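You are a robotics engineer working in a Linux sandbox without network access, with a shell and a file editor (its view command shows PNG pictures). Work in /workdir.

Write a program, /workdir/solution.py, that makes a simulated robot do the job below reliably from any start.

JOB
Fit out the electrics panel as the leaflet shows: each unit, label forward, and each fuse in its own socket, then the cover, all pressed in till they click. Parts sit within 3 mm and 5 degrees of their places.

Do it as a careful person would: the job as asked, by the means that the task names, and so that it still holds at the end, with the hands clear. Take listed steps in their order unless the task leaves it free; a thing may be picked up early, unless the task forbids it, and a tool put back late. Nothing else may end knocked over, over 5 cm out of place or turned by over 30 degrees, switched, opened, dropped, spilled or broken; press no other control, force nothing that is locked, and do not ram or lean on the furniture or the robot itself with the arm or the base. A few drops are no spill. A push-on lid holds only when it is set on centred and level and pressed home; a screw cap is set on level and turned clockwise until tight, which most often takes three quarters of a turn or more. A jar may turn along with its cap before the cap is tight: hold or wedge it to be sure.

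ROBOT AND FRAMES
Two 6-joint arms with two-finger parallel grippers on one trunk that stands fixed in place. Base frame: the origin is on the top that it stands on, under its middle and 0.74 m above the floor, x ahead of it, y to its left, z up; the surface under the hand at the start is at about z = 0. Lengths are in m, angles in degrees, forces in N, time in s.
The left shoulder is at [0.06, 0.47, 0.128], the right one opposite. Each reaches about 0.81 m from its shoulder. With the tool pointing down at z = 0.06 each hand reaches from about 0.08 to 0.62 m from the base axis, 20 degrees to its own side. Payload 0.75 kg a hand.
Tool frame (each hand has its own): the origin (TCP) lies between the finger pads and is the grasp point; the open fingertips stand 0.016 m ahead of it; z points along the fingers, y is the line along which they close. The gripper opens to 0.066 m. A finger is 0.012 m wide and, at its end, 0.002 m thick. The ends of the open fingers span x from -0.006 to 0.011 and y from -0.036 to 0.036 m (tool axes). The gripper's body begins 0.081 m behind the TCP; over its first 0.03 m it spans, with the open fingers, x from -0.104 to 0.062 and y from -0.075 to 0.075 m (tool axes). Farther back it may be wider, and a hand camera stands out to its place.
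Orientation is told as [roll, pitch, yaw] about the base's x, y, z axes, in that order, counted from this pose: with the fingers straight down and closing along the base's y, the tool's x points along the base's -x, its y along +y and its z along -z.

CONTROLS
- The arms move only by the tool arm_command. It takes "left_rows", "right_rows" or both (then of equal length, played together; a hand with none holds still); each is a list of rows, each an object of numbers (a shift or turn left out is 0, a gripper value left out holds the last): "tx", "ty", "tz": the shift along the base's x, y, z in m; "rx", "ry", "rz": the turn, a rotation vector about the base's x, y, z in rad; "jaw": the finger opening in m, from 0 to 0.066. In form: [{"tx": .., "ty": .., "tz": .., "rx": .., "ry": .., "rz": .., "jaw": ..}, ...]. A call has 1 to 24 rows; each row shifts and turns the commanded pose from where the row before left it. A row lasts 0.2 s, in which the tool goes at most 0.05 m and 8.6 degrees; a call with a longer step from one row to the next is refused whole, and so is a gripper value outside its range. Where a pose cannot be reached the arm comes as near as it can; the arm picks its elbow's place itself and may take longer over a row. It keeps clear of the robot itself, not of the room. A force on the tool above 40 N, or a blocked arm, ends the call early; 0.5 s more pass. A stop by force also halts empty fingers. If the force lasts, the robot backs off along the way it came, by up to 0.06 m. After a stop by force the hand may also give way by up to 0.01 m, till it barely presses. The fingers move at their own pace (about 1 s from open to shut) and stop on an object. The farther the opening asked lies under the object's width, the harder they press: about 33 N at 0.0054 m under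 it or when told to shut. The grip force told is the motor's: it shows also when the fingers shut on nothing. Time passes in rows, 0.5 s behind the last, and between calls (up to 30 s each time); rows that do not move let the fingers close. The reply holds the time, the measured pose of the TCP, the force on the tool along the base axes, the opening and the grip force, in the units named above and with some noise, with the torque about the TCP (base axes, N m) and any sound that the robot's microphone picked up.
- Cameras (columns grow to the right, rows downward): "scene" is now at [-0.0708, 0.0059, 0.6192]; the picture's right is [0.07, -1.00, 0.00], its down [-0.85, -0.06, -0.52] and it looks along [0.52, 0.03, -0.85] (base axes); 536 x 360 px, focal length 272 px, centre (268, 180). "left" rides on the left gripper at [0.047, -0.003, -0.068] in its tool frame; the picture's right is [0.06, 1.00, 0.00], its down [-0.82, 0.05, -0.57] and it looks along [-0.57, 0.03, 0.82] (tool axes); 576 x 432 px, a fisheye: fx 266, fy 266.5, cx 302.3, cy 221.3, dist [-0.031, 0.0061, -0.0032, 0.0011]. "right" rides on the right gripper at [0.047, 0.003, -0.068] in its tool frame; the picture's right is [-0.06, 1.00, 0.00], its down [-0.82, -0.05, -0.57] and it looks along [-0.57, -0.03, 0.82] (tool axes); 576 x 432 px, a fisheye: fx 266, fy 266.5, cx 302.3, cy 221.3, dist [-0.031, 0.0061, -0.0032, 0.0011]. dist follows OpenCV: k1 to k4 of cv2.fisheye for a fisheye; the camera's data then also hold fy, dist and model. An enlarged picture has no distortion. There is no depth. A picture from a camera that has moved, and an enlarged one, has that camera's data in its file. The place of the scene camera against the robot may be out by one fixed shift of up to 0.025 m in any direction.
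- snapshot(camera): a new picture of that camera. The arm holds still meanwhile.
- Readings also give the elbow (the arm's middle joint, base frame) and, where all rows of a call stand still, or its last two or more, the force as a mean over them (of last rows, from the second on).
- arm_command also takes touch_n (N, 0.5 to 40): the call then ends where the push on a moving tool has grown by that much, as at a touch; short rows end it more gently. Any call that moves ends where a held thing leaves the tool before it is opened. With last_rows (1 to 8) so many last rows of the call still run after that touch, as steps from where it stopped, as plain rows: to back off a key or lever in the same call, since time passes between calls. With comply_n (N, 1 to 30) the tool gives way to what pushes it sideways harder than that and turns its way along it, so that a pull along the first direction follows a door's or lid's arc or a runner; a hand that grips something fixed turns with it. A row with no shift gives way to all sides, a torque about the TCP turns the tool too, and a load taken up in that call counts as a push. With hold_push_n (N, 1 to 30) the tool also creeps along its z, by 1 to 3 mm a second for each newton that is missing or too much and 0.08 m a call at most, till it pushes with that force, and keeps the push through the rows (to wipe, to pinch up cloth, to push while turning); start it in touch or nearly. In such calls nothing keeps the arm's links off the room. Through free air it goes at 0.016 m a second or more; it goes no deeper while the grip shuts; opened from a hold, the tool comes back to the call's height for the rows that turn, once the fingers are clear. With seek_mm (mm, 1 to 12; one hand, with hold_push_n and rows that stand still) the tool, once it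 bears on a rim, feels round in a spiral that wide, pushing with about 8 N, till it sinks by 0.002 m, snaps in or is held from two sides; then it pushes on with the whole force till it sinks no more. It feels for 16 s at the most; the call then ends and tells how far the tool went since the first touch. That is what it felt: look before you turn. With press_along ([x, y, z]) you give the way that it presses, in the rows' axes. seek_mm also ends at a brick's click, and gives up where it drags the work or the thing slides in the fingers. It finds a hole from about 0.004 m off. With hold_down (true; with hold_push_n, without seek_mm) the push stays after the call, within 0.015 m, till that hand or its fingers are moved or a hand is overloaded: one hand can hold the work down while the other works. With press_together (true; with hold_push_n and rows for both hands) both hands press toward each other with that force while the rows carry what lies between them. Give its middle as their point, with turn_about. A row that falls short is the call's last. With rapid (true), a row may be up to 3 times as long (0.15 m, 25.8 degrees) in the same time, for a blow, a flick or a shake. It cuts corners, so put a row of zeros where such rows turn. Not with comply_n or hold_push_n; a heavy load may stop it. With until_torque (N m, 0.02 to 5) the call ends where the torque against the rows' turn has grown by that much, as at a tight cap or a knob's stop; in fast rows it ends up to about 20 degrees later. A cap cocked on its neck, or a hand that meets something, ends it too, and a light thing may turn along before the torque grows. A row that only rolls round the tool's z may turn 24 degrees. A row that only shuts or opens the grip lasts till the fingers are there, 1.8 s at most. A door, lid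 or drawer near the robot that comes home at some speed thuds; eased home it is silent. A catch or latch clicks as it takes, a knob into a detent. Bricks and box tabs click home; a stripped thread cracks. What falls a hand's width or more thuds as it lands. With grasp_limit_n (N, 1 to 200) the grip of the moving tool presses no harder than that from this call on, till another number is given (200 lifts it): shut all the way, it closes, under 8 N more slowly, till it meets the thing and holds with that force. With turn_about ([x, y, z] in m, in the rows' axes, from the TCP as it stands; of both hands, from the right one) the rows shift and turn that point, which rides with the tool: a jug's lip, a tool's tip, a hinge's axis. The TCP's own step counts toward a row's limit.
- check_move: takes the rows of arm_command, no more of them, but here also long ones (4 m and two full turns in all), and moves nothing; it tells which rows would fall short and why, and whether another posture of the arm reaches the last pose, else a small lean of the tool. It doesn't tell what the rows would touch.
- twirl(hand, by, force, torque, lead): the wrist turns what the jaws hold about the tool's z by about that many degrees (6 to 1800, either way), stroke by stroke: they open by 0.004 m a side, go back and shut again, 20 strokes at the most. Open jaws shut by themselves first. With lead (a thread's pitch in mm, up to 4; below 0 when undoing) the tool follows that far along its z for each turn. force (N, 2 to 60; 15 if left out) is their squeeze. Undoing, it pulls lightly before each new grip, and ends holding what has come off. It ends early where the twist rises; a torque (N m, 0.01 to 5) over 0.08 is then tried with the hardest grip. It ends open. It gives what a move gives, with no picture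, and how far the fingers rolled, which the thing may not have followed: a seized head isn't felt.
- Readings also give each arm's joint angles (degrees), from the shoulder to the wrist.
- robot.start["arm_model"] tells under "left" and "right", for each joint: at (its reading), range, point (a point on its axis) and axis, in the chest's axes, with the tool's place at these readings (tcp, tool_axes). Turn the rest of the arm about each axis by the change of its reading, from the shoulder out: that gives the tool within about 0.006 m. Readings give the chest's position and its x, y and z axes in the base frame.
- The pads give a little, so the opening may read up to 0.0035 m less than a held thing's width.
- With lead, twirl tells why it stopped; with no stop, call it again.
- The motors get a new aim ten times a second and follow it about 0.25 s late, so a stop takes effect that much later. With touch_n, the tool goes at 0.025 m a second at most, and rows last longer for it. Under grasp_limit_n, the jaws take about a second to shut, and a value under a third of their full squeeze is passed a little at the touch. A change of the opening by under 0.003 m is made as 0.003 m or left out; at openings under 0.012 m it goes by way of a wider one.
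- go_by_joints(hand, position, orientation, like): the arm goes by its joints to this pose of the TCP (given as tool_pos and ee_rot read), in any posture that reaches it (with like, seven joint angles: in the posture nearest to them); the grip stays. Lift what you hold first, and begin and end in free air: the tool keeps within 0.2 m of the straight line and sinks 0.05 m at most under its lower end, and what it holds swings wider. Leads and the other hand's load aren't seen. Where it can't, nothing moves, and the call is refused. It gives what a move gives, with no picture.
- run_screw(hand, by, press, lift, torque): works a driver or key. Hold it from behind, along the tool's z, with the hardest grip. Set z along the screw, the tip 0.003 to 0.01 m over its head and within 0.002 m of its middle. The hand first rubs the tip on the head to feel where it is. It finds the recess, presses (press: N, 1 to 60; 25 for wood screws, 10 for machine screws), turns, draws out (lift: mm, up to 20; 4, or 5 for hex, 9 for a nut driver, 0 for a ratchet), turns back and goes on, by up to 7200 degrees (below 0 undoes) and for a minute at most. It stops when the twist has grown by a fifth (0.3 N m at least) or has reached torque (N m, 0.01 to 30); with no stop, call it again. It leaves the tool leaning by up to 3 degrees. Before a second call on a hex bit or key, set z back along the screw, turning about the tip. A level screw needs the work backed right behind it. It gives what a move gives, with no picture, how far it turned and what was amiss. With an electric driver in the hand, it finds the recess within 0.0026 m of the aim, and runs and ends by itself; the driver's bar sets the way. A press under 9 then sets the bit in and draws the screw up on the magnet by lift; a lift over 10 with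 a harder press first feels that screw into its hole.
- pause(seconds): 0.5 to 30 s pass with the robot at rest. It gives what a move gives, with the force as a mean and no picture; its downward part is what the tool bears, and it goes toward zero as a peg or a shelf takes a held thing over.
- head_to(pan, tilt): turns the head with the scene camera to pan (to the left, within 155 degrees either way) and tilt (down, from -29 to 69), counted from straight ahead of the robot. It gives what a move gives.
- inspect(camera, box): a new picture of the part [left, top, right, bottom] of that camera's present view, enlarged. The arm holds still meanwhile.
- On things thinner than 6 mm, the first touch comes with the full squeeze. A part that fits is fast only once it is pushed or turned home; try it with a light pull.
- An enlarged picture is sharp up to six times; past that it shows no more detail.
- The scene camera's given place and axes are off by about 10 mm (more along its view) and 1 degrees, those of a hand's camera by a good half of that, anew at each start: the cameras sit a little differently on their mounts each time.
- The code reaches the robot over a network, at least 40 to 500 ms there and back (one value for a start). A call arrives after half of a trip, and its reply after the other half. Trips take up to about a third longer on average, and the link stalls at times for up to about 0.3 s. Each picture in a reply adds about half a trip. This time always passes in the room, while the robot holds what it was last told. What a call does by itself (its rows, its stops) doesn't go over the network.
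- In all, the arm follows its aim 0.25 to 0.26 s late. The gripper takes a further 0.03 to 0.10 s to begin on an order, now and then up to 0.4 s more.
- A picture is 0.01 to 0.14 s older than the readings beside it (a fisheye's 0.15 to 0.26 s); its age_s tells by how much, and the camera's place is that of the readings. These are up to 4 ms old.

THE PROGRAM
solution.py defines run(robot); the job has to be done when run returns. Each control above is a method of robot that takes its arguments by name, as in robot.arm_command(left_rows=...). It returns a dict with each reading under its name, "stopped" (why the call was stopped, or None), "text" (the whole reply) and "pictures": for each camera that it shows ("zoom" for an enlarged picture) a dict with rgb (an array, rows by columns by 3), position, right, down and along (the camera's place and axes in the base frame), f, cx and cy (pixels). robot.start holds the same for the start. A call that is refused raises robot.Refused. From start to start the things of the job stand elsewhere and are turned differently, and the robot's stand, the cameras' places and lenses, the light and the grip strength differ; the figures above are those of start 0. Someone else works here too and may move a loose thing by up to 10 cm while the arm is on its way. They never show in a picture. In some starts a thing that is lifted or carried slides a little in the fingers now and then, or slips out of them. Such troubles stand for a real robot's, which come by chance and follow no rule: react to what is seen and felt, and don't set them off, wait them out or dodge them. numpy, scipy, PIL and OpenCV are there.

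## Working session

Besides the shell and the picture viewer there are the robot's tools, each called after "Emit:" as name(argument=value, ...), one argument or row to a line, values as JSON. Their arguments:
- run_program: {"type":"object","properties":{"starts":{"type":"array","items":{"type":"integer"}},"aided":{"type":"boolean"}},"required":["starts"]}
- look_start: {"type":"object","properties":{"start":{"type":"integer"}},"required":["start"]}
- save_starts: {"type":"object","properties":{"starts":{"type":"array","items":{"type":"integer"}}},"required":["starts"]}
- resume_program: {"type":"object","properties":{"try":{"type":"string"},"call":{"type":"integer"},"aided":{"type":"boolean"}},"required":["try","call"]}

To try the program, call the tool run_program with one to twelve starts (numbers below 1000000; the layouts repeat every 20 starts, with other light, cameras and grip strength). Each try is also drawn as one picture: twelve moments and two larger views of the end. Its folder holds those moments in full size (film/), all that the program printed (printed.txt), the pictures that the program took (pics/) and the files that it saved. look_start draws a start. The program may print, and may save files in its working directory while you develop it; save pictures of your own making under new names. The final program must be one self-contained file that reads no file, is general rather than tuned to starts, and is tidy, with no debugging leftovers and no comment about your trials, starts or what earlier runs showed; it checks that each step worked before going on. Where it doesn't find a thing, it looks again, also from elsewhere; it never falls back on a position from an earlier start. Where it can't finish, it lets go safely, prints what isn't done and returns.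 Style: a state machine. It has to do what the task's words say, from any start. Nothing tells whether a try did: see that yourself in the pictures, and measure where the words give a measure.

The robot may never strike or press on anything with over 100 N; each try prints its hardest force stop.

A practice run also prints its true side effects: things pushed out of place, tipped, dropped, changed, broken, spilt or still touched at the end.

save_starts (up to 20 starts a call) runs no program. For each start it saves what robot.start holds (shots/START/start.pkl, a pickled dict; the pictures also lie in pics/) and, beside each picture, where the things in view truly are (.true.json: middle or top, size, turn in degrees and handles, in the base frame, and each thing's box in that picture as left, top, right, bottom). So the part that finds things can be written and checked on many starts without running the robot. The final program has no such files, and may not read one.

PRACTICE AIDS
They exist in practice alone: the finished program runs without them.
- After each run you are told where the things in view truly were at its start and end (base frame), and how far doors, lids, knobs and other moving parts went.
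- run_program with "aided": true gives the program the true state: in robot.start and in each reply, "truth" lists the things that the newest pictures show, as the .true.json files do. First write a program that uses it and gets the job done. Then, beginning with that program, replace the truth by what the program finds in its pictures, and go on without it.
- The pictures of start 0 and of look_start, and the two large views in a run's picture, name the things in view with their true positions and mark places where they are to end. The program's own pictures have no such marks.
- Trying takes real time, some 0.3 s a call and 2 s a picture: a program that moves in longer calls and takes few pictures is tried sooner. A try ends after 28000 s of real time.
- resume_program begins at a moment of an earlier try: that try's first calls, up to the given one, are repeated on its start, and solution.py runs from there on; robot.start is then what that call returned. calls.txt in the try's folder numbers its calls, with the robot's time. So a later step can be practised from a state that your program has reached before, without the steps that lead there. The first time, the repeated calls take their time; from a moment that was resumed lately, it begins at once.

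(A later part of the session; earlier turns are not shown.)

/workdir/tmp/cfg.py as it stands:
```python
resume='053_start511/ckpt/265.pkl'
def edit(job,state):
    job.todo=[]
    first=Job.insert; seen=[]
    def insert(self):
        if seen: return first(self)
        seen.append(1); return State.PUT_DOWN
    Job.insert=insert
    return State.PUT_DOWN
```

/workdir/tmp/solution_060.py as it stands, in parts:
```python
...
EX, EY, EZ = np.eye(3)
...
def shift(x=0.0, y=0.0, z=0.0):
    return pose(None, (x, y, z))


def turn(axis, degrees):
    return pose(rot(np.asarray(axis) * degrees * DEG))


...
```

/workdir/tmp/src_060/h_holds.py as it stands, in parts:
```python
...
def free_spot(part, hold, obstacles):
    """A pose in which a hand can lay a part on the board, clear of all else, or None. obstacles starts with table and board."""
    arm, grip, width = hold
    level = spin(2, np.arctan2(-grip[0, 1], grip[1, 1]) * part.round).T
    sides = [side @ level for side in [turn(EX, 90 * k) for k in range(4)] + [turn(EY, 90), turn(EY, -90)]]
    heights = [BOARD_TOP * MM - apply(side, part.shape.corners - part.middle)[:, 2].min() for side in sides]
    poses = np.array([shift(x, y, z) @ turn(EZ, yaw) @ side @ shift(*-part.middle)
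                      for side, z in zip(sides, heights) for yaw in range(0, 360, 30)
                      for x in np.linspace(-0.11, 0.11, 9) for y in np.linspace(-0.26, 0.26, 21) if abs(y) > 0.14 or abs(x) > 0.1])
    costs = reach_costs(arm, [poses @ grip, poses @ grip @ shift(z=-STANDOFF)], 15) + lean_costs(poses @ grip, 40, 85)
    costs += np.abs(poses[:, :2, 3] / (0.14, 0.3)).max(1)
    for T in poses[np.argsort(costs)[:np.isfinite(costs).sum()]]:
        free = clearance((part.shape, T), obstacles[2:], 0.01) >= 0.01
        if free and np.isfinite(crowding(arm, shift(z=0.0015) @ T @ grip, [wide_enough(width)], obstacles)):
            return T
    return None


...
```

```bash
cd /workdir/dev; python - <<'E'
from ed import *
edit('h_holds.py', '''    poses = np.array([shift(x, y, z) @ turn(EZ, yaw) @ side @ shift(*-part.middle)
                      for side, z in zip(sides, heights) for yaw in range(0, 360, 30)
                      for x in np.linspace(-0.11, 0.11, 9) for y in np.linspace(-0.26, 0.26, 21) if abs(y) > 0.14 or abs(x) > 0.1])
''', '''    spots = [(x, y) for x in np.linspace(-0.11, 0.11, 9) for y in np.linspace(-0.26, 0.26, 21) if abs(y) > 0.14 or abs(x) > 0.1]
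    poses = np.array([shift(x, y, z) @ turn(EZ, yaw) @ side @ shift(*-part.middle)
                      for side, z in zip(sides, heights) for yaw in range(0, 360, 30) for x, y in spots])
''')
E
cd ..; python dev/build.py tmp/solution_060.py; awk 'length>130' tmp/solution_060.py; : > tmp/cfg.py; cp dev/devsol.py solution.py; sed -n 1480,1830p tmp/solution_060.py
```

```text
unused def set_up; unused def choose; unused def find; unused def search; unused def pick; unused def drag; unused def inspect; unused def hand_over; unused def press; unused def put_down; unused def recover; unused def let_go; unused def finish; 2357 lines
        adopt(least_squares(errors, start, ftol=1e-4, max_nfev=12).x)


# ---------------------------------------------------------------- moving through the room

def room_for(bodies, obstacles, enough):
    """The gap between some bodies and the obstacles, but no more than enough."""
    for body in bodies:
        enough = clearance(body, obstacles, enough)
        if enough < 0:
            break
    return enough


def find_route(arm, goal, obstacles, margin):
    """Postures that lead an arm to a goal with a margin to the obstacles, or None."""
    def room_at(q, enough):
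        return room_for(arm.bodies(q) + arm.cargo(q), obstacles, enough)

    ends = [(arm.tool(q), room_at(q, margin)) for q in (arm.q, goal)]
    nodes = [arm.q, goal]

    @functools.cache
    def passable(i, j):
        probe = arm.tool(np.linspace(nodes[i], nodes[j], 7))
        count = int(6 * np.max([np.array(gap(a, b)) / (0.018, 7) for a, b in zip(probe, probe[1:])])) + 1
        for k in sorted(range(1, count + 1), key=lambda k: k * 0.618 % 1):
            q = nodes[i] + (nodes[j] - nodes[i]) * k / count
            needed = min([margin] + [room - 0.001 + 0.1 * gap(arm.tool(q), T)[0] for T, room in ends])
            if room_at(q, max(needed, 0)) < needed:
                return False
        return True

    def length(way):
        return sum(np.linalg.norm((nodes[a] - nodes[b]) * (3, 3, 2, 1, 1, 0.5)) for a, b in zip(way, way[1:]))

    if passable(0, 1):
        return [goal]
    random = np.random.default_rng(0)
    home = apply(arm.rig.base, (0.2, -0.25 * arm.chain.sign, 0.24))
    spots = [shift(z=dz) @ T for T, _ in ends for dz in (0.04, 0.1)]
    spots += [shift(*0.06 * unit(home - T[:3, 3])) @ T @ shift(z=-dz) for T, _ in ends for dz in (0, 0.05)]
    spots += [pose(arm.tool(arm.q + (goal - arm.q) * part)[:3, :3], home + random.normal(0, 0.06, 3))
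              for part in np.linspace(0, 1, 11)]
    for T in spots:
        q = np.clip(arm.posture(T), JOINT_LOW, JOINT_HIGH)
        if room_at(q, margin) >= margin:
            nodes.append(q)
    ways = [(0, *via, 1) for count in (1, 2, 3) for via in itertools.permutations(range(2, len(nodes)), count)]
    for way in sorted(ways, key=lambda way: length(way) + 0.3 * len(way)):
        if all(passable(a, b) for a, b in zip(way, way[1:])):
            return [nodes[k] for k in way[1:] for _ in range(2)][:-1]
    return None


# ---------------------------------------------------------------- choosing how to hold a part

CONTACT = np.array([3.5, 0, 12]) * MM
STANDOFF, HOVER = 0.055, 0.03
Hold = collections.namedtuple("Hold", "arm grip width")


def wide_enough(width):
    """The opening with which the fingers go round a part."""
    return min(width + 0.014, OPEN)


def just_free(width):
    """The opening with which the fingers pass a part where there is little room."""
    return np.clip(width + 0.007, 0.013, OPEN)


def gripping(opening, width):
    """Whether an opening is that of fingers shut on a part of this width."""
    return max(width - 0.005, 0.0008) < opening < width + 0.003


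@functools.cache
def grips_of(part):
    """All grips on a part: the tool's poses in its frame, the widths between the fingers and how poor each is."""
    half = np.r_[part.half_size, np.ptp(part.heights) / 2]
    centre, folds = EZ * part.heights.mean(), len(part.twins)
    slack = np.where(half > 0.003, half - np.minimum(0.0065, 0.75 * half), 0) * (1, not part.round, 1)
    steps = [np.linspace(-s, s, 2 * int(np.ceil(s / 0.011)) + 1) for s in slack]
    axes = [k for k in range(3 if part.clear else 2 if folds == 2 else 1) if half[k] < 0.03]
    grips = []
    for twin, k, sign, a in itertools.product(part.twins[:folds // 2], axes, (1, -1), np.arange(24) * 15 * DEG):
        i, j = (k + 1) % 3, (k + 2) % 3
        across, u, v = np.eye(3)[[k, i, j]]
        along = np.cos(a) * u + np.sin(a) * v
        R = np.c_[np.cross(sign * across, along), sign * across, along]
        for du, dv in itertools.product(steps[i], steps[j]):
            G = twin @ pose(R, centre + du * u + dv * v - R @ CONTACT)
            depth = CONTACT[2] - apply(inv(G), part.shape.corners)[:, 2].min()
            ahead = (du * u + dv * v) @ along
            poor = (du ** 2 + dv ** 2) / 0.02 ** 2 + max(ahead, 0) / 0.02 + 1.5 * (k == 2 or min(half[i], half[j]) < 0.003)
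            if depth < 0.06:
                grips.append((G, 2 * half[k], poor))
    if part.keyed:
        # As a last resort, a unit that lies can be taken between its top and the end of its plug.
        for sign, a in itertools.product((1, -1), np.arange(24) * 15 * DEG):
            along = np.array([np.cos(a), np.sin(a), 0])
            R = np.c_[np.cross(sign * EZ, along), sign * EZ, along]
            grips.append((pose(R, EZ * part.heights[1] / 2 - R @ CONTACT), part.heights[1], 5.0))
    if part.stands:
        # A fuse that lies flat is taken by its ends, with the fingertips just clear of the ground.
        for sign, face, a, z in itertools.product((1, -1), (EY, -EY), np.arange(-3, 4) * 15 * DEG, (0.0085, 0.013, 0.016)):
            along, depth = np.cos(a) * face + np.sin(a) * EZ, 0.004 * np.cos(a) + 0.005 * abs(np.sin(a)) - 0.0005
            R = np.c_[np.cross(sign * EX, along), sign * EX, along]
            grips.append((pose(R, z * EZ - depth * face - R @ CONTACT), 2 * half[0], 1.5 + abs(a)))
    return [np.array(column) for column in zip(*grips)]


def hand_balls(grips, widths):
    """Balls that stand in for the hand at each of these grips: their centres and radii."""
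    finger = [(2, side * 0.7 * r, z, r, side) for side in (1, -1) for z, r in ((13, 5), (4, 7), (-9, 11), (-28, 17), (-56, 25))]
    palm = [(0, 45, -97, 35, 0), (0, -45, -97, 35, 0), (0, 0, -125, 48, 0), (43, 0, -76, 30, 0), (-86, 0, -117, 40, 0)]
    balls = np.array(finger + palm)
    centres = balls[:, :3] * MM + (widths[:, None] / 2 + 0.003)[..., None] * balls[:, 4:] * EY
    return centres @ grips[:, :3, :3].transpose(0, 2, 1) + grips[:, None, :3, 3], balls[:, 3] * MM


def handover_costs(grips, widths, sides, givers, takers):
    """For each giver and taker among the holds, how awkward it is to have both hands on the part."""
    (a, radii), (b, _) = (hand_balls(grips[some], widths[some]) for some in (givers, takers))
    room = np.full((len(givers), len(takers)), np.inf)
    for i, j in itertools.product(range(len(radii)), repeat=2):
        room = np.minimum(room, cdist(a[:, i], b[:, j]) - radii[i] - radii[j])
    apart = np.arccos(np.clip(grips[givers, :3, 2] @ grips[takers, :3, 2].T, -1, 1)) / DEG
    costs = 2 + (np.maximum(0.007 - room, 0) / 0.005) ** 2 + ((apart - 100) / 50) ** 2
    return np.where((room > -0.002) & (sides[givers, None] != sides[takers]), costs, np.inf)


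def finger_cost(giver, taker):
    """The cost of how near a taker's fingers come to a giver's while they close on the part."""
    room = min(clearance((fingers(opening), taker.grip), [(fingers(giver.width), giver.grip)], 0.0045)
               for opening in (taker.width, wide_enough(taker.width)))
    return ((0.0045 - room) / 0.0015) ** 2 if room > 0.0005 else np.inf


def reach_costs(arm, poses, comfort):
    """How near an arm comes to the ends of its range on the way through these tool poses."""
    least = np.min([leeway(arm.posture(T)) for T in poses], 0)
    return np.where(least > 1, (1.5 * np.maximum(1 - least / comfort, 0)) ** 2, np.inf)


def lean_costs(T, usual, most):
    lean = np.arccos(np.clip(-T[:, 2, 2], -1, 1)) / DEG
    return np.where(lean < most, (lean / usual) ** 2, np.inf)


def crowding(arm, T, openings, obstacles):
    """The cost of how near a hand comes to the obstacles at a pose and on its way there."""
    way = [T, T @ shift(z=-0.025)]
    room = room_for([(fingers(opening), P) for opening in openings for P in way], obstacles, 0.006)
    if room > 0.001:
        room = room_for([body for P in way for body in arm.bodies(arm.posture(P))[1:]], obstacles, room + 0.008) - 0.008
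    return ((0.006 - room) / 0.0035) ** 2 if room > 0.001 and arm.permitted(T, max(openings)) else np.inf


def top_of(part, T):
    """The point on a resting part that lies straight over the middle of its body."""
    above = apply(T, EZ * part.heights.mean()) + EZ
    return above - EZ * trace([(part.shape, T)], above, -EZ[None])[0]


def ways_out(part, T, obstacles):
    """Level shifts of a resting part. First come those that take it with little hindrance to where there is room."""
    ways = spin(2, np.arange(12) * 30 * DEG)[:, :3, 0]
    foot = np.r_[apply(T, part.middle)[:2], apply(T, part.shape.corners)[:, 2].min() + 0.004]
    around = np.vstack([foot + ways * (part.radius + margin) for margin in (0.005, 0.02, 0.04)])
    if part.round and abs(T[2, 2]) < 0.5:
        # Any other way than along its axis, it would roll.
        ways = np.outer((1, -1), unit(T[:3, 2] * (1, 1, 0)))

    def hindrance(way):
        blocked = -min(clearance((part.shape, shift(*way * k + 0.002 * EZ) @ T), obstacles, 0) for k in np.linspace(0.15, 1, 6))
        crowded = np.min([shape.distance(apply(inv(P), around + way)) for shape, P in obstacles], 0) < 0
        return blocked / 0.005 + crowded.mean() + 2 * abs(foot[0] + way[0] + 0.05)

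    return sorted([*0.035 * ways, *0.07 * ways], key=hindrance)


def free_spot(part, hold, obstacles):
    """A pose in which a hand can lay a part on the board, clear of all else, or None. obstacles starts with table and board."""
    arm, grip, width = hold
    level = spin(2, np.arctan2(-grip[0, 1], grip[1, 1]) * part.round).T
    sides = [side @ level for side in [turn(EX, 90 * k) for k in range(4)] + [turn(EY, 90), turn(EY, -90)]]
    heights = [BOARD_TOP * MM - apply(side, part.shape.corners - part.middle)[:, 2].min() for side in sides]
    spots = [(x, y) for x in np.linspace(-0.11, 0.11, 9) for y in np.linspace(-0.26, 0.26, 21) if abs(y) > 0.14 or abs(x) > 0.1]
    poses = np.array([shift(x, y, z) @ turn(EZ, yaw) @ side @ shift(*-part.middle)
                      for side, z in zip(sides, heights) for yaw in range(0, 360, 30) for x, y in spots])
    costs = reach_costs(arm, [poses @ grip, poses @ grip @ shift(z=-STANDOFF)], 15) + lean_costs(poses @ grip, 40, 85)
    costs += np.abs(poses[:, :2, 3] / (0.14, 0.3)).max(1)
    for T in poses[np.argsort(costs)[:np.isfinite(costs).sum()]]:
        free = clearance((part.shape, T), obstacles[2:], 0.01) >= 0.01
        if free and np.isfinite(crowding(arm, shift(z=0.0015) @ T @ grip, [wide_enough(width)], obstacles)):
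            return T
    return None


@functools.cache
def air():
    """Poses of all turns at some places in the free air in front of the panel."""
    places = itertools.product((-0.15, -0.11), (-0.07, 0, 0.07), (0.13, 0.18, 0.24))
    return np.array([pose(R, place) for place in places for R in Rotation.random(1500, 0).as_matrix()])


def pose_in_air(part, holds, obstacles, costs=0.0):
    """A pose of a part in free air that suits all these holds at once, or None."""
    poses = air() @ shift(*-part.middle)
    costs = costs + poses[:, 2, 3] / 0.15
    for arm, grip, _ in holds:
        T = poses @ grip
        costs = costs + reach_costs(arm, [T, T @ shift(z=-STANDOFF)][:len(holds)], 25) + np.abs(arm.posture(T) - arm.q).mean(1)
        costs[T[:, 2, 3] - 0.13 * T[:, 2, 2] < 0.1] = np.inf
    for k in np.argsort(costs)[:min(50, np.isfinite(costs).sum())]:
        arms = [arm.bodies(arm.posture(poses[k] @ grip), wide_enough(width)) for arm, grip, width in holds]
        if all(room_for(bodies, obstacles, 0.025) >= 0.025 for bodies in arms) and (
                len(arms) == 1 or all(room_for(a[1:], b, 0.008) >= 0.008 for a, b in (arms, arms[::-1]))):
            return poses[k]
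    return None


def plan_holds(rig, part, place, present, obstacles, failed):
    """The best series of holds that takes a part to its seat, from a place or from a present hold, with its cost."""
    grips, widths, poor = (np.concatenate([column, column]) for column in grips_of(part))
    sides = np.repeat([0, 1], len(grips) // 2)
    for arm, grip, _ in failed:
        same = (sides == rig.arms.index(arm)) & ((grips[:, :3, :3] * grip[:3, :3]).sum((1, 2)) > 2.7)
        poor = poor + 1.5 * same
    if present:
        grips, widths, poor = np.r_[grips, [present.grip]], np.r_[widths, present.width], np.r_[poor, 0]
        sides = np.r_[sides, rig.arms.index(present.arm)]
    first, last = np.full((2, len(grips)), np.inf)
    for side, arm in enumerate(rig.arms):
        mine = sides == side
        T = part.seat @ grips[mine]
        last[mine] = lean_costs(T, 25, 50) + reach_costs(arm, [T, shift(z=part.travel + HOVER) @ T], 15)
        if not present:
            T = place @ grips[mine]
            first[mine] = lean_costs(T, 40, 65) + reach_costs(arm, [T, T @ shift(z=-STANDOFF), shift(z=0.04) @ T], 10)
    if present:
        first[-1] = 0
    starts, ends = (np.argsort(cost + poor)[:min(600, np.isfinite(cost).sum())] for cost in (first, last))
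    middles = np.argsort(poor, kind="stable")[:600]
    if not len(starts) or not len(ends):
        return np.inf, []
    one, to_middle, from_middle = (handover_costs(grips, widths, sides, *pair)
                                   for pair in ((starts, ends), (starts, middles), (middles, ends)))
    tried = set()

    def hold(n):
        return Hold(rig.arms[sides[n]], grips[n], widths[n])

    def similar(nodes, n):
        return (sides[nodes] == sides[n]) & ((grips[nodes, :3, :3] * grips[n, :3, :3]).sum((1, 2)) > 2.99)

    def fresh(*check):
        return check not in tried and not tried.add(check)

    for _ in range(1500):
        begin, end = (first + poor)[starts], (last + poor)[ends]
        direct, single = first + last + poor, begin[:, None] + one + end
        i, j = np.unravel_index(single.argmin(), single.shape)
        options = [(direct.min(), [direct.argmin()], []), (single[i, j], [starts[i], ends[j]], [(one, starts, ends)])]
        if min(direct.min(), single[i, j]) > 8:
            into, out = begin[:, None] + to_middle, from_middle + end
            double = into.min(0) + poor[middles] + out.min(1)
            m = double.argmin()
            options.append((double[m], [starts[into[:, m].argmin()], middles[m], ends[out[m].argmin()]],
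                            [(to_middle, starts, middles), (from_middle, middles, ends)]))
        cost, nodes, links = min(options, key=lambda option: option[0])
        a, z = nodes[0], nodes[-1]
        if not np.isfinite(cost):
            break
        if not present and fresh("pick", a):
            first[a] += min(crowding(hold(a).arm, place @ grips[a], (widths[a], opening(widths[a])), obstacles) + extra
                            for opening, extra in ((wide_enough, 0), (just_free, 1.5))) - 0.3
        elif fresh("fit", z):
            T = part.seat @ grips[z]
            last[z] += min(crowding(hold(z).arm, shift(z=short * part.travel) @ T, [just_free(widths[z])], obstacles)
                           + 4 * short for short in (0, 0.45)) - 0.3
        else:
            for (costs, givers, takers), m, n in zip(links, nodes, nodes[1:]):
                if fresh("touch", m, n):
                    costs[np.ix_(givers == m, takers == n)] += finger_cost(hold(m), hold(n)) - 0.2
                    break
                if fresh("meet", m, n) and pose_in_air(part, [hold(m), hold(n)], obstacles) is None:
                    costs[np.ix_(similar(givers, m), similar(takers, n))] = np.inf
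                    break
            else:
                return cost, [hold(n) for n in nodes]
    return np.inf, []


# ---------------------------------------------------------------- the job

State = enum.Enum("State", "SET_UP CHOOSE FIND SEARCH PICK DRAG INSPECT HAND_OVER INSERT CHECK PRESS PUT_DOWN "
                           "RECOVER LET_GO FINISH DONE")
SURE, GOOD, LIKELY = 1.05, 0.9, 0.65
ATTEMPTS, ATTEMPTS_IN_HAND = 8, 4
FINGERTIP = np.array([3.5, 0, 16]) * MM


class Job:
    """The state machine. Each state is a method of the same name that returns the next state."""

    def __init__(self, robot):
        self.rig, self.room = Rig(robot), []
        self.todo, self.fitted, self.put_off, self.part = list(PARTS), [], [], None
        self.places, self.merits, self.refuted = {}, {}, []
        self.overview, self.before, self.change = None, None, None
        self.holds, self.failed = [], []
        self.attempts, self.attempts_in_hand, self.presses = 0, 0, 0
        self.calibrated, self.key_known, self.in_socket, self.home = False, False, False, False

    def run(self, state=State.SET_UP):
        while state is not State.DONE:
            try:
                state = getattr(self, state.name.lower())()
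            except (Trouble, np.linalg.LinAlgError, self.rig.robot.Refused) as trouble:
                print(f"{state.name.lower()}: {trouble}")
                self.attempts += 1
                self.attempts_in_hand += 1
                if self.attempts < 2 * ATTEMPTS:
                    state = State.RECOVER
                else:
                    state = State.DONE if state in (State.LET_GO, State.FINISH) else State.LET_GO
        missing = [part.name for part in PARTS if part not in self.fitted]
        print("Not done: " + ", ".join(missing) if missing else "All parts are in.")

    # ---- what is where

    @property
    def holder(self):
        return next((arm for arm in self.rig.arms if arm.part), None)

    def things(self, without=None):
        """The room and the parts in it."""
        return self.room + [(part.shape, T) for part, T in self.places.items() if part is not without]

    def known(self, view, without):
        """All that may show in a view, but for one part."""
        arms = [arm.bodies()[:1] if arm is view.arm else arm.bodies() for arm in self.rig.arms]
        things = self.room + [(part.shape, T) for part, T in self.places.items() if part is not without and not part.clear]
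        return things + arms[0] + arms[1]

    # ---- moving

    def travel(self, arm, q, jaw=None):
```

```bash
cd /workdir; sed -n 1830,2360p tmp/solution_060.py
```

```text
    def travel(self, arm, q, jaw=None):
        other = self.rig.other(arm)
        for margin in (0.018, 0.008):
            route = find_route(arm, q, self.things() + other.bodies() + other.cargo(), margin)
            if route:
                return arm.follow(route, 0.7 if arm.part else 1.0, jaw)
        raise Trouble(f"no way for the {arm.side} arm")

    def park(self, *arms):
        for arm in arms:
            if np.abs(arm.q - arm.rest).max() > 5 * DEG:
                self.travel(arm, arm.rest)

    def point_camera(self, arm, target, yaw, lean, distance):
        """Brings a hand's camera to a distance from a target. The figures are those for the left hand."""
        side = -arm.chain.sign
        T = hand_pose((0, 0, 0), yaw * side, np.multiply(lean, (side, 1)))
        T[:3, 3] = np.multiply(target, (1, side, 1)) - apply(T @ arm.told_mount, distance * unit((0, -0.28, 1)))
        self.travel(arm, np.clip(arm.posture(T), JOINT_LOW, JOINT_HIGH), OPEN)

    def show(self, arm, costs):
        """Holds the part up in free air, at the best of the poses that these costs rate. True if there is one."""
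        hold = self.holds[0]._replace(grip=inv(arm.held))
        T = pose_in_air(self.part, [hold], self.things() + self.rig.other(arm).bodies(), costs)
        if T is not None:
            self.travel(arm, arm.posture(T @ hold.grip))
        return T is not None

    def withdraw(self, arm, opening):
        """Lets go and draws the fingers back."""
        arm.set_jaw(min(opening, OPEN))
        arm.part = None
        arm.follow(arm.line(arm.tool() @ shift(z=-STANDOFF), 0.012), 0.6)
        arm.engaged = False

    def lift(self, arm):
        arm.follow(arm.line(shift(z=0.045) @ arm.tool(), 0.012), 0.5)
        arm.engaged = False

    def lower(self, arm):
        """Lowers what a hand holds till it touches."""
        arm.engaged = True
        arm.sink(np.clip(apply(arm.tool() @ arm.held, self.part.shape.corners)[:, 2].min(), 0.001, 0.38), 8)

    # ---- looking

    def calibrate_arm(self, arm):
        looks = (((0, 0.03, 0.04), 0, (0, 0), 0.22), ((0, 0.02, 0.04), -80, (-15, 0), 0.17),
                 ((-0.01, 0, 0.04), 60, (-20, -10), 0.17), ((0, 0, 0.04), -20, (-25, 20), 0.2),
                 ((-0.02, 0.2, 0.02), -100, (0, 0), 0.22))
        sightings = 0
        for look in looks:
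            self.point_camera(arm, *look)
            if look is looks[0]:
                self.rig.measure_mount(arm)
            sightings += self.rig.sight(arm.enlarge(WIDE_BOX), arm.bodies()[:1])
        self.park(arm)
        if sightings < 3:
            raise Trouble(f"the {arm.side} camera doesn't find the panel")

    def zoom_on(self, part, point, guesses, cast, arm=None):
        """The best fit of a part in an enlarged picture of a point, from the scene camera or from an arm's."""
        view = arm.look_at(point, 2.4 * part.radius) if arm else self.rig.scene_view([point])
        view.cast, known = cast, self.known(view, part)
        view.change = self.change if part is self.part and not arm else None
        fit = search_part(part, view, point, known, guesses)[0]
        if np.linalg.norm(apply(fit.T, part.middle) - point) > 0.4 * part.radius:
            fit = search_part(part, view, apply(fit.T, part.middle), known, [fit.T])[0]
        middle = apply(fit.T, part.middle)
        fit.merit = fit.merit - 0.25 * self.doubts(part, middle) if at_station(middle) else 0
        return fit

    def doubts(self, part, point):
        """How often a part was not at a place where it seemed to be."""
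        return sum(other is part and np.linalg.norm(point - wrong) < part.radius for other, wrong in self.refuted)

    def try_spots(self, part, spots, cast, arm=None):
        """Fits of a part at places where it may lie, up to the first that is sure."""
        fits = []
        for point in sorted(spots, key=lambda p: self.doubts(part, p)):
            fits.append(self.zoom_on(part, point, [], cast, arm))
            if fits[-1].merit > SURE:
                break
        return fits

    def adopt(self, part, fits):
        """Takes the best of some fits as a part's place, if it is likely and better than the one that it has."""
        best = max(fits, key=lambda fit: fit.merit, default=None)
        if best and best.merit > (self.merits[part] if part in self.places else LIKELY):
            self.places[part], self.merits[part] = upright(part, best.T), best.merit

    def survey(self, parts):
        """Finds loose parts with the scene camera: first where they were last seen, then wherever one may lie."""
        overview = self.overview = self.rig.scene_view(area(-0.24, 0.22, -0.38, 0.38))
        balance(overview, self.known(overview, None)[2:])
        self.change = self.before and difference(overview, self.before, self.rig.bodies())
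        tiles = []
        for part in parts:
            last, known = self.places.pop(part, None), self.known(overview, part)
            glances = [(search_part(part, overview, apply(T, part.middle), known, [T], count=0)[0], T)
                       for T in [last] * (last is not None) + part.stands]
            unmoved = last is not None and glances[0][0].merit > 0.75 and alike(part, glances[0][0].T, last, 0.006, 20)
            if unmoved and part is not self.part:
                self.places[part] = last
                continue
            glances.sort(key=lambda glance: -glance[0].merit)
            fits = [self.zoom_on(part, apply(T, part.middle), [T], overview.cast) for _, T in glances[:1]]
            if all(fit.merit < GOOD for fit in fits):
                tiles = tiles or [self.rig.scene_view(area(x, x + 0.26, y, y + 0.44))
                                  for x in (-0.28, -0.04) for y in (-0.42, -0.02)]
                for tile in tiles:
                    tile.cast = overview.cast
                spots = hints(part, tiles, known)[:8 if part is self.part else 4]
                if part is self.part and self.change:
                    spots[1:1] = changes(part, self.change)[:3]
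                for fit in fits:
                    fit.merit += 0.1 * (last is not None and alike(part, fit.T, last, 0.015, 180))
                fits += self.try_spots(part, spots, overview.cast)
            self.adopt(part, fits)

    def look_for(self, arm, expected, resting, count=12):
        """The pose of the part near an expected one as an arm's camera sees it, or None."""
        part, point = self.part, apply(expected, self.part.middle)
        view = arm.look_at(point, 1.9 * part.radius)
        known = self.known(view, part)
        balance(view, known[2:])
        if resting:
            fit = search_part(part, view, point, known, [expected], True, count, 0.2)[0]
            T = upright(part, nearest_twin(part, fit.T, expected))
            if upended(part, T, view, known):
                T = T @ part.flip
        else:
            fit = fit_offered(part, view, expected, known)
            T = fit.T
        return T if fit.merit > (0.55 if resting else 0.42) else None

    def look_closely(self, arm, T):
        """Brings a hand to a standoff from a pose and finds the resting part anew from there."""
        self.park(self.rig.other(arm))
        self.travel(arm, arm.posture(T @ shift(z=-STANDOFF - 0.015)), OPEN)
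        seen = self.look_for(arm, self.places[self.part], True)
        if seen is None:
            self.refute(f"the {self.part.name} isn't where it seemed to be")
        self.places[self.part] = seen
        return seen

    def refute(self, reason):
        """Gives up the place where the part seemed to lie."""
        self.refuted.append((self.part, apply(self.places.pop(self.part), self.part.middle)))
        raise Trouble(reason)

    def measure_hold(self, arm, thorough=False):
        """Finds anew how the part sits between the fingers."""
        part = self.part
        if not gripping(arm.opening, self.holds[0].width):
            raise Trouble(f"the {part.name} has left the fingers")
        T = arm.tool() @ arm.held
        view = arm.look_at(apply(T, part.middle), 1.3 * part.radius)
        known = self.known(view, part)
        fit = fit_held(part, view, known, thorough)
        T = nearest_twin(part, fit.T, T)
        if upended(part, T, view, known):
            T, self.key_known = T @ part.flip, False
        if part.keyed and fit.score > 0.3:
            turned = read_lettering(part, T, view) if part.round else read_label(part, T, view, arm.bodies()[:1])
            if turned is not None:
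                T, self.key_known = turned, True
        arm.held = inv(arm.tool()) @ T

    def read_key(self, arm):
        """Shows a unit's plug to the scene camera to see which way its key and label point."""
        part, eye = self.part, self.rig.scene_pose[:3, 3]
        towards = np.einsum("nji,nj->ni", air()[:, :3, :3], unit(eye - air()[:, :3, 3]))
        costs = np.where(towards[:, 2] < -0.5, 6 * (1 + towards[:, 2]), np.inf)
        hand = Shape(fingers(arm.opening).solids + PALM.solids)
        for corner in itertools.product((-0.012, 0.012), (-0.012, 0.012), [0.002]):
            costs[np.isfinite(hand.cast(apply(arm.held, corner), towards @ arm.held[:3, :3].T)[0])] += 4
        for _ in range(4):
            if not self.show(arm, costs):
                break
            self.measure_hold(arm)
            T = arm.tool() @ arm.held
            view = self.rig.scene_view([apply(T, part.middle)])
            known = self.known(view, part)
            fit = fit_offered(part, view, T, known)
            seen, margin = find_key(part, fit.T, view, known)
            if fit.merit > 0.42 and margin > 0.14:
                arm.held = inv(arm.tool()) @ nearest_twin(part, T, seen)
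                self.key_known = True
                return
            costs[towards @ unit(apply(inv(T), eye)) > np.cos(25 * DEG)] = np.inf
        arm.held = arm.held @ part.flip
        raise Trouble(f"the key of the {part.name} doesn't show: its plug may be at the other end")

    def sight_seat(self, arm):
        """Where the part's seat lies by an arm's own readings, from a picture of the panel."""
        view = arm.enlarge(WIDE_BOX)
        others = [(part.shape, T) for part, T in self.places.items() if not part.clear] + arm.bodies()[:1] + arm.cargo()
        fit = place_camera([view], others, weights(3, 1), (14, 8, 4, 2))
        if fit.score < 0.55:
            fit = max(fit, locate(view, others), key=lambda f: f.score)
        if fit.score < 0.42:
            raise Trouble("the panel doesn't show")
        return view.T @ inv(fit.T) @ self.part.seat

    # ---- handling

    def plan(self):
        """Chooses the holds for the part, from where it lies or is held. True if there are any."""
        part, arm = self.part, self.holder
        options = []
        if not arm:
            sunk = -clearance((part.shape, self.places[part]), firm(self.things(part)), 0)
            self.places[part] = shift(z=sunk) @ self.places[part]
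        for twin in part.twins[:1] if part.keyed else part.twins:
            place = arm.tool() @ arm.held @ twin if arm else self.places[part] @ twin
            present = arm and Hold(arm, inv(arm.held @ twin), self.holds[0].width)
            cost, holds = plan_holds(self.rig, part, place, present, self.things(part), self.failed)
            options.append((cost + gap(place, part.seat)[1] / 120, holds, twin))
        _, holds, twin = min(options, key=lambda option: option[0])
        if not holds:
            return False
        self.holds = holds
        if arm:
            arm.held = arm.held @ twin
        else:
            self.places[part] = self.places[part] @ twin
        return True

    def fingertip_pose(self, point, way, most_lean):
        """The arm and the pose that suit best to set the shut fingertips on a point and move them by a way."""
        leans = [(0, 0)] + [lean * R[:2, 0] for lean in (15, 30, 45) for R in spin(2, np.arange(8) * 45 * DEG)]
        poses = np.array([hand_pose(point, yaw, lean) @ shift(*-FINGERTIP) for yaw in range(0, 360, 15) for lean in leans])
        options, least, best = [], np.inf, (None, None)
        for arm in self.rig.arms:
            costs = reach_costs(arm, [poses, poses @ shift(z=-STANDOFF), shift(*way) @ poses], 15)
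            costs += lean_costs(poses, 25, most_lean) + np.abs(arm.posture(poses) - arm.q).mean(1)
            options += [(cost, arm, T) for cost, T in zip(costs, poses)]
        for cost, arm, T in sorted(options, key=lambda option: option[0]):
            if cost < least:
                cost += max(crowding(arm, P, [0], self.things(self.part)) for P in (T, shift(*way) @ T))
            if cost < least:
                least, best = cost, (arm, T)
        return best

    def grasp(self, hold, T, resting):
        """From the standoff, brings a hand onto the part at T and shuts it. Gives the part's pose in the hand."""
        arm, grip, width = hold
        self.failed.append(hold)
        arm.engaged = True
        arm.follow(arm.line(T @ grip @ shift(z=-0.032)), jaw=max(wide_enough(width), 0.04))
        seen = self.look_for(arm, T, resting, 0)
        if seen is None or not alike(self.part, seen, T, 0.008, 12):
            raise Trouble(f"the {self.part.name} isn't where it was")
        if gap(arm.tool(), seen @ grip)[1] > 1.5:
            arm.follow(arm.line(seen @ grip @ shift(z=-0.026)))
        sweep = [(fingers(opening), seen @ grip) for opening in (width, wide_enough(width))]
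        arm.set_jaw(just_free(width) if room_for(sweep, self.things(self.part), 0.003) < 0.003 else wide_enough(width))
        flat = resting and self.part.stands and abs(seen[2, 1]) > 0.9
        if arm.creep(CONTACT, apply(seen @ grip, CONTACT) - 0.002 * EZ * bool(flat)) > 0.004:
            raise Trouble(f"something is in the way of the {arm.side} hand")
        arm.relax()
        arm.set_jaw(0)
        if not gripping(arm.opening, width):
            raise Trouble(f"the fingers missed the {self.part.name}")
        self.failed.pop()
        held = inv(arm.tool()) @ seen
        return shift(y=-apply(held, apply(grip, CONTACT))[1]) @ held

    def align(self, arm):
        """Brings the part to just over its socket. Gives its seat by the arm's readings, or None if the part has slid."""
        part, planned = self.part, arm.held
        self.travel(arm, arm.posture(part.seat @ shift(z=part.travel + HOVER) @ inv(arm.held)))
        for height in (0.01, 0.018, 0.01, None):
            self.measure_hold(arm)
            if not alike(part, arm.held, planned, 0.005, 6, strict=True):
                return None
            seat = self.sight_seat(arm)
            distance, turned = gap(arm.tool() @ arm.held, seat @ shift(z=part.travel))
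            if height is None or (distance < 0.023 and turned < 1.3):
                return seat
            arm.follow(arm.line(seat @ shift(z=part.travel + height) @ inv(arm.held)), 0.6)

    # ---- states

    def set_up(self):
        rig = self.rig
        for arm in rig.arms:
            arm.follow([arm.rest])
        if not any(rig.find_station(tilt) for tilt in (50, 56, 44)):
            raise Trouble("the panel isn't in sight")
        self.room = FIXTURES + [WALL, (LEAFLET, find_leaflet(rig.scene))] + rig.trunk()
        for arm in rig.arms:
            self.calibrate_arm(arm)
        self.room[-len(TRUNK):] = rig.trunk()
        self.calibrated = True
        return State.CHOOSE

    def choose(self):
        if self.part and self.part not in self.fitted + self.put_off:
            self.put_off.append(self.part)
            self.todo.insert(max(len(self.todo) - 1, 0), self.part)
        if not self.todo or (self.todo[0].clear and any(part.stands and part not in self.fitted for part in PARTS)):
            return State.FINISH
        self.part, self.attempts, self.failed, self.in_socket = self.todo.pop(0), 0, [], False
        return State.FIND

    def find(self):
        self.park(*self.rig.arms)
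        self.survey([self.part] + self.todo)
        # A doubtful place is given two attempts before the hands' cameras look for a better one.
        if self.part in self.places and (self.merits[self.part] > GOOD or self.attempts % 3 < 2):
            return State.PICK
        return State.SEARCH

    def search(self):
        """Looks over the whole station with the hands' cameras."""
        fits = []
        for arm in self.rig.arms:
            for target, yaw in (((-0.08, 0.1, 0), -60), ((0.09, 0.1, 0), -60), ((0.06, 0.3, 0), -30), ((-0.1, 0.3, 0), -60)):
                if all(fit.merit < SURE for fit in fits):
                    self.point_camera(arm, target, yaw, (0, 0), 0.27)
                    view = arm.enlarge(WIDE_BOX)
                    balance(view, self.known(view, self.part)[2:])
                    fits += self.try_spots(self.part, hints(self.part, [view], self.known(view, self.part))[:3], view.cast, arm)
            self.park(arm)
        self.adopt(self.part, fits)
        if self.part not in self.places:
            self.attempts += ATTEMPTS // 3
            raise Trouble(f"the {self.part.name} isn't in sight")
        return State.PICK

    def pick(self):
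        part = self.part
        for _ in range(3):
            if not self.plan():
                return State.DRAG
            arm, grip, _ = self.holds[0]
            expected = self.places[part]
            if alike(part, self.look_closely(arm, expected @ grip), expected, 0.008, 8):
                break
        arm.held = self.grasp(self.holds[0], self.places[part], True)
        arm.part, self.key_known, self.attempts_in_hand = part, not part.keyed, 0
        self.refuted, self.before = [], self.overview
        del self.places[part]
        self.lift(arm)
        return State.INSPECT

    def drag(self):
        """Slides a part that can't be taken where it lies to a freer spot, with the shut fingertips on its top."""
        part, place, obstacles = self.part, self.places[self.part], self.things(self.part)
        ways = ways_out(part, place, obstacles)
        way = next((way for way in ways[:8] if plan_holds(self.rig, part, shift(*way) @ place, None, obstacles, [])[1]), ways[0])
        arm, T = self.fingertip_pose(top_of(part, place), way, 50)
        if not arm:
            self.refute(f"the {part.name} is out of reach")
        top = top_of(part, self.look_closely(arm, T))
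        arm.set_jaw(0)
        arm.engaged = True
        arm.follow(arm.line(pose(T[:3, :3], top + 0.014 * EZ) @ shift(*-FINGERTIP)), 0.6)
        if arm.creep(FINGERTIP, top - 0.001 * EZ) > 0.008:
            raise Trouble(f"something is in the way of the {arm.side} hand")
        arm.wipe(way)
        self.withdraw(arm, 0)
        self.attempts += 1
        return State.RECOVER

    def inspect(self):
        arm = self.holder
        self.park(self.rig.other(arm))
        if self.attempts_in_hand:
            self.show(arm, 3 * (1 - air()[:, 2, 2]))
        self.measure_hold(arm, self.attempts_in_hand > 0)
        if not self.key_known:
            self.read_key(arm)
        if not self.plan():
            raise Trouble(f"no way to bring the {self.part.name} to its socket")
        return State.INSERT if len(self.holds) == 1 else State.HAND_OVER

    def hand_over(self):
        part, (giver, grip, width), hold = self.part, *self.holds[:2]
        taker = hold.arm
        self.park(taker)
        meeting = pose_in_air(part, self.holds[:2], self.things())
        if meeting is None:
            raise Trouble("the hands can't meet")
        self.travel(giver, giver.posture(meeting @ grip))
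        self.measure_hold(giver)
        if not alike(part, giver.held, inv(grip), 0.003, 5, strict=True):
            self.attempts += 1
            return State.INSPECT if self.attempts < ATTEMPTS else State.RECOVER
        expected = giver.tool() @ giver.held
        self.travel(taker, taker.posture(expected @ hold.grip @ shift(z=-STANDOFF - 0.015)), OPEN)
        seen = self.look_for(taker, expected, False)
        if seen is None:
            self.failed.append(hold)
            raise Trouble(f"the {taker.side} camera doesn't find the {part.name}")
        taker.held = self.grasp(hold, seen, False)
        taker.part, taker.engaged, giver.part, giver.engaged = part, False, None, True
        self.holds = self.holds[1:]
        self.withdraw(giver, width + 0.02)
        self.park(giver)
        return State.INSPECT

    def insert(self):
        part, arm, width = self.part, self.holder, self.holds[0].width
        self.park(self.rig.other(arm))
        seat = self.align(arm)
        if seat is None:
            raise Trouble(f"the {part.name} has slid in the fingers")
        self.rig.clicked, self.presses, arm.engaged = False, 0, True
        foot = arm.held[:3, 3]

        def entered(share):
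            x, y, z = apply(arm.tool(), arm.held[:3, 3]) - seat[:3, 3]
            return z < share * part.travel and np.hypot(x, y) < 0.005

        if arm.creep(foot, apply(seat, EZ * (part.travel + 0.002))) > 0.007 and part.clear:
            arm.held = arm.held @ part.flip
            raise Trouble(f"the {part.name} is held up by the fuses: its closed side is down")
        if not part.stands and arm.creep(foot, apply(seat, EZ * (part.travel - 0.004))) < 0.002:
            arm.push(foot)
        if not self.rig.clicked:
            arm.seek()
        if not self.rig.clicked and entered(0.87):
            arm.push(foot)
        if not self.rig.clicked and entered(0.6):
            # The part may as well have slid up between the fingers.
            self.measure_hold(arm)
            seat = self.sight_seat(arm)
        if not self.rig.clicked and not entered(0.6):
            self.key_known = not part.keyed
            raise Trouble(f"the {part.name} missed its socket")
        self.in_socket, self.home, self.places[part] = True, self.rig.clicked, part.seat
        openings = [width + extra for extra in (0.02, 0.015, 0.011)
                    if clearance((fingers(width + extra), part.seat @ inv(arm.held)), self.things(part), 0.003) >= 0.003]
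        self.withdraw(arm, max(openings + [just_free(width)]))
        return State.CHECK

    def check(self):
        part = self.part
        self.park(*self.rig.arms)
        view = self.rig.scene_view(np.add(area(-0.06, 0.06, -0.11, 0.11), 0.04 * EZ))
        view.T = place_camera([view], self.known(view, None)[len(FIXTURES):], weights(3, 0.3), (8, 4, 2)).T
        # From here a lean looks much like a change of height, but a unit's plug leaves it no room to lean.
        play = weights((0.3, 0.3, 8), (0.2, 0.2, 2)) if part.keyed else weights((0.5, 0.5, 8), 2)
        known, prior = self.known(view, part), (part.seat, play)
        fit = max((fit_pose([view], part.shape, part.seat @ shift(z=z), known, prior, (6, 3, 2), 3.0, part.clear)
                   for z in np.arange(0, part.travel + 0.002, 0.003)), key=lambda fit: fit.score)
        distance, turned = gap(fit.T, part.seat)
        if self.home and fit.score > 0.2 and distance < 0.0025 and turned < 5:
            self.fitted.append(part)
            return State.CHOOSE
        if self.presses < 2 and turned < 10:
            return State.PRESS
        self.in_socket = False
        raise Trouble(f"the {part.name} doesn't sit right")

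    def press(self):
        """Pushes a part that stands in its socket home with the shut fingertips."""
        part, top = self.part, EZ * self.part.shape.high[2]
        self.presses += 1
        arm, T = self.fingertip_pose(apply(part.seat, top), part.travel * EZ, 20)
        if not arm:
            raise Trouble(f"no way to press the {part.name}")
        self.travel(arm, arm.posture(shift(z=part.travel + 0.015) @ T), OPEN)
        goal = apply(self.sight_seat(arm), top)
        arm.set_jaw(0)
        self.rig.clicked, arm.engaged = False, True
        arm.creep(FINGERTIP, goal + EZ * 0.004)
        arm.push(FINGERTIP)
        self.home = self.rig.clicked or apply(arm.tool(), FINGERTIP)[2] < goal[2] + 0.0025
        self.withdraw(arm, 0)
        return State.CHECK

    def put_down(self):
        """Lays the held part on a free spot of the board, or else feels its way down in front of the panel."""
        part, arm = self.part, self.holder
        self.park(self.rig.other(arm))
        grip, opening = inv(arm.held), wide_enough(self.holds[0].width)
        T = free_spot(part, Hold(arm, grip, self.holds[0].width), self.things())
        if T is None:
            self.travel(arm, arm.posture(hand_pose((-0.11, -0.06 * arm.chain.sign, 0.11))))
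            self.lower(arm)
        else:
            self.travel(arm, arm.posture(shift(z=0.04) @ T @ grip))
            arm.engaged = True
            arm.creep(apply(arm.held, part.middle), apply(T, part.middle))
            arm.relax()
            self.places[part] = T
        self.withdraw(arm, opening)
        return State.RECOVER

    def recover(self):
        """Gets the hands clear, and takes up the work at the step that suits how things stand."""
        holder = self.holder
        if holder and holder.engaged and self.rig.clicked and gap(holder.tool() @ holder.held, self.part.seat)[0] < 0.008:
            self.in_socket, self.home, self.places[self.part] = True, True, self.part.seat
        for arm in sorted(self.rig.arms, key=lambda arm: bool(arm.part)):
            if arm.part and (self.in_socket or not gripping(arm.opening, self.holds[0].width)):
                arm.part = None
            if arm.engaged:
                arm.relax()
                self.lift(arm) if arm.part else self.withdraw(arm, max(arm.opening + 0.01, 0.013))
        if not self.calibrated:
            return State.SET_UP if self.attempts < 3 else State.DONE
        if self.holder:
            return State.INSPECT if self.attempts < ATTEMPTS and self.attempts_in_hand < ATTEMPTS_IN_HAND else State.PUT_DOWN
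        if self.attempts >= ATTEMPTS or self.part in self.fitted:
            return State.CHOOSE
        return State.CHECK if self.in_socket else State.FIND

    def let_go(self):
        """The last resort: lowers what is still held till it touches, and frees it."""
        arm = self.holder
        if arm:
            self.lower(arm)
            self.withdraw(arm, OPEN)
        return State.FINISH

    def finish(self):
        self.park(*self.rig.arms)
        return State.DONE


def run(robot):
    Job(robot).run()
```

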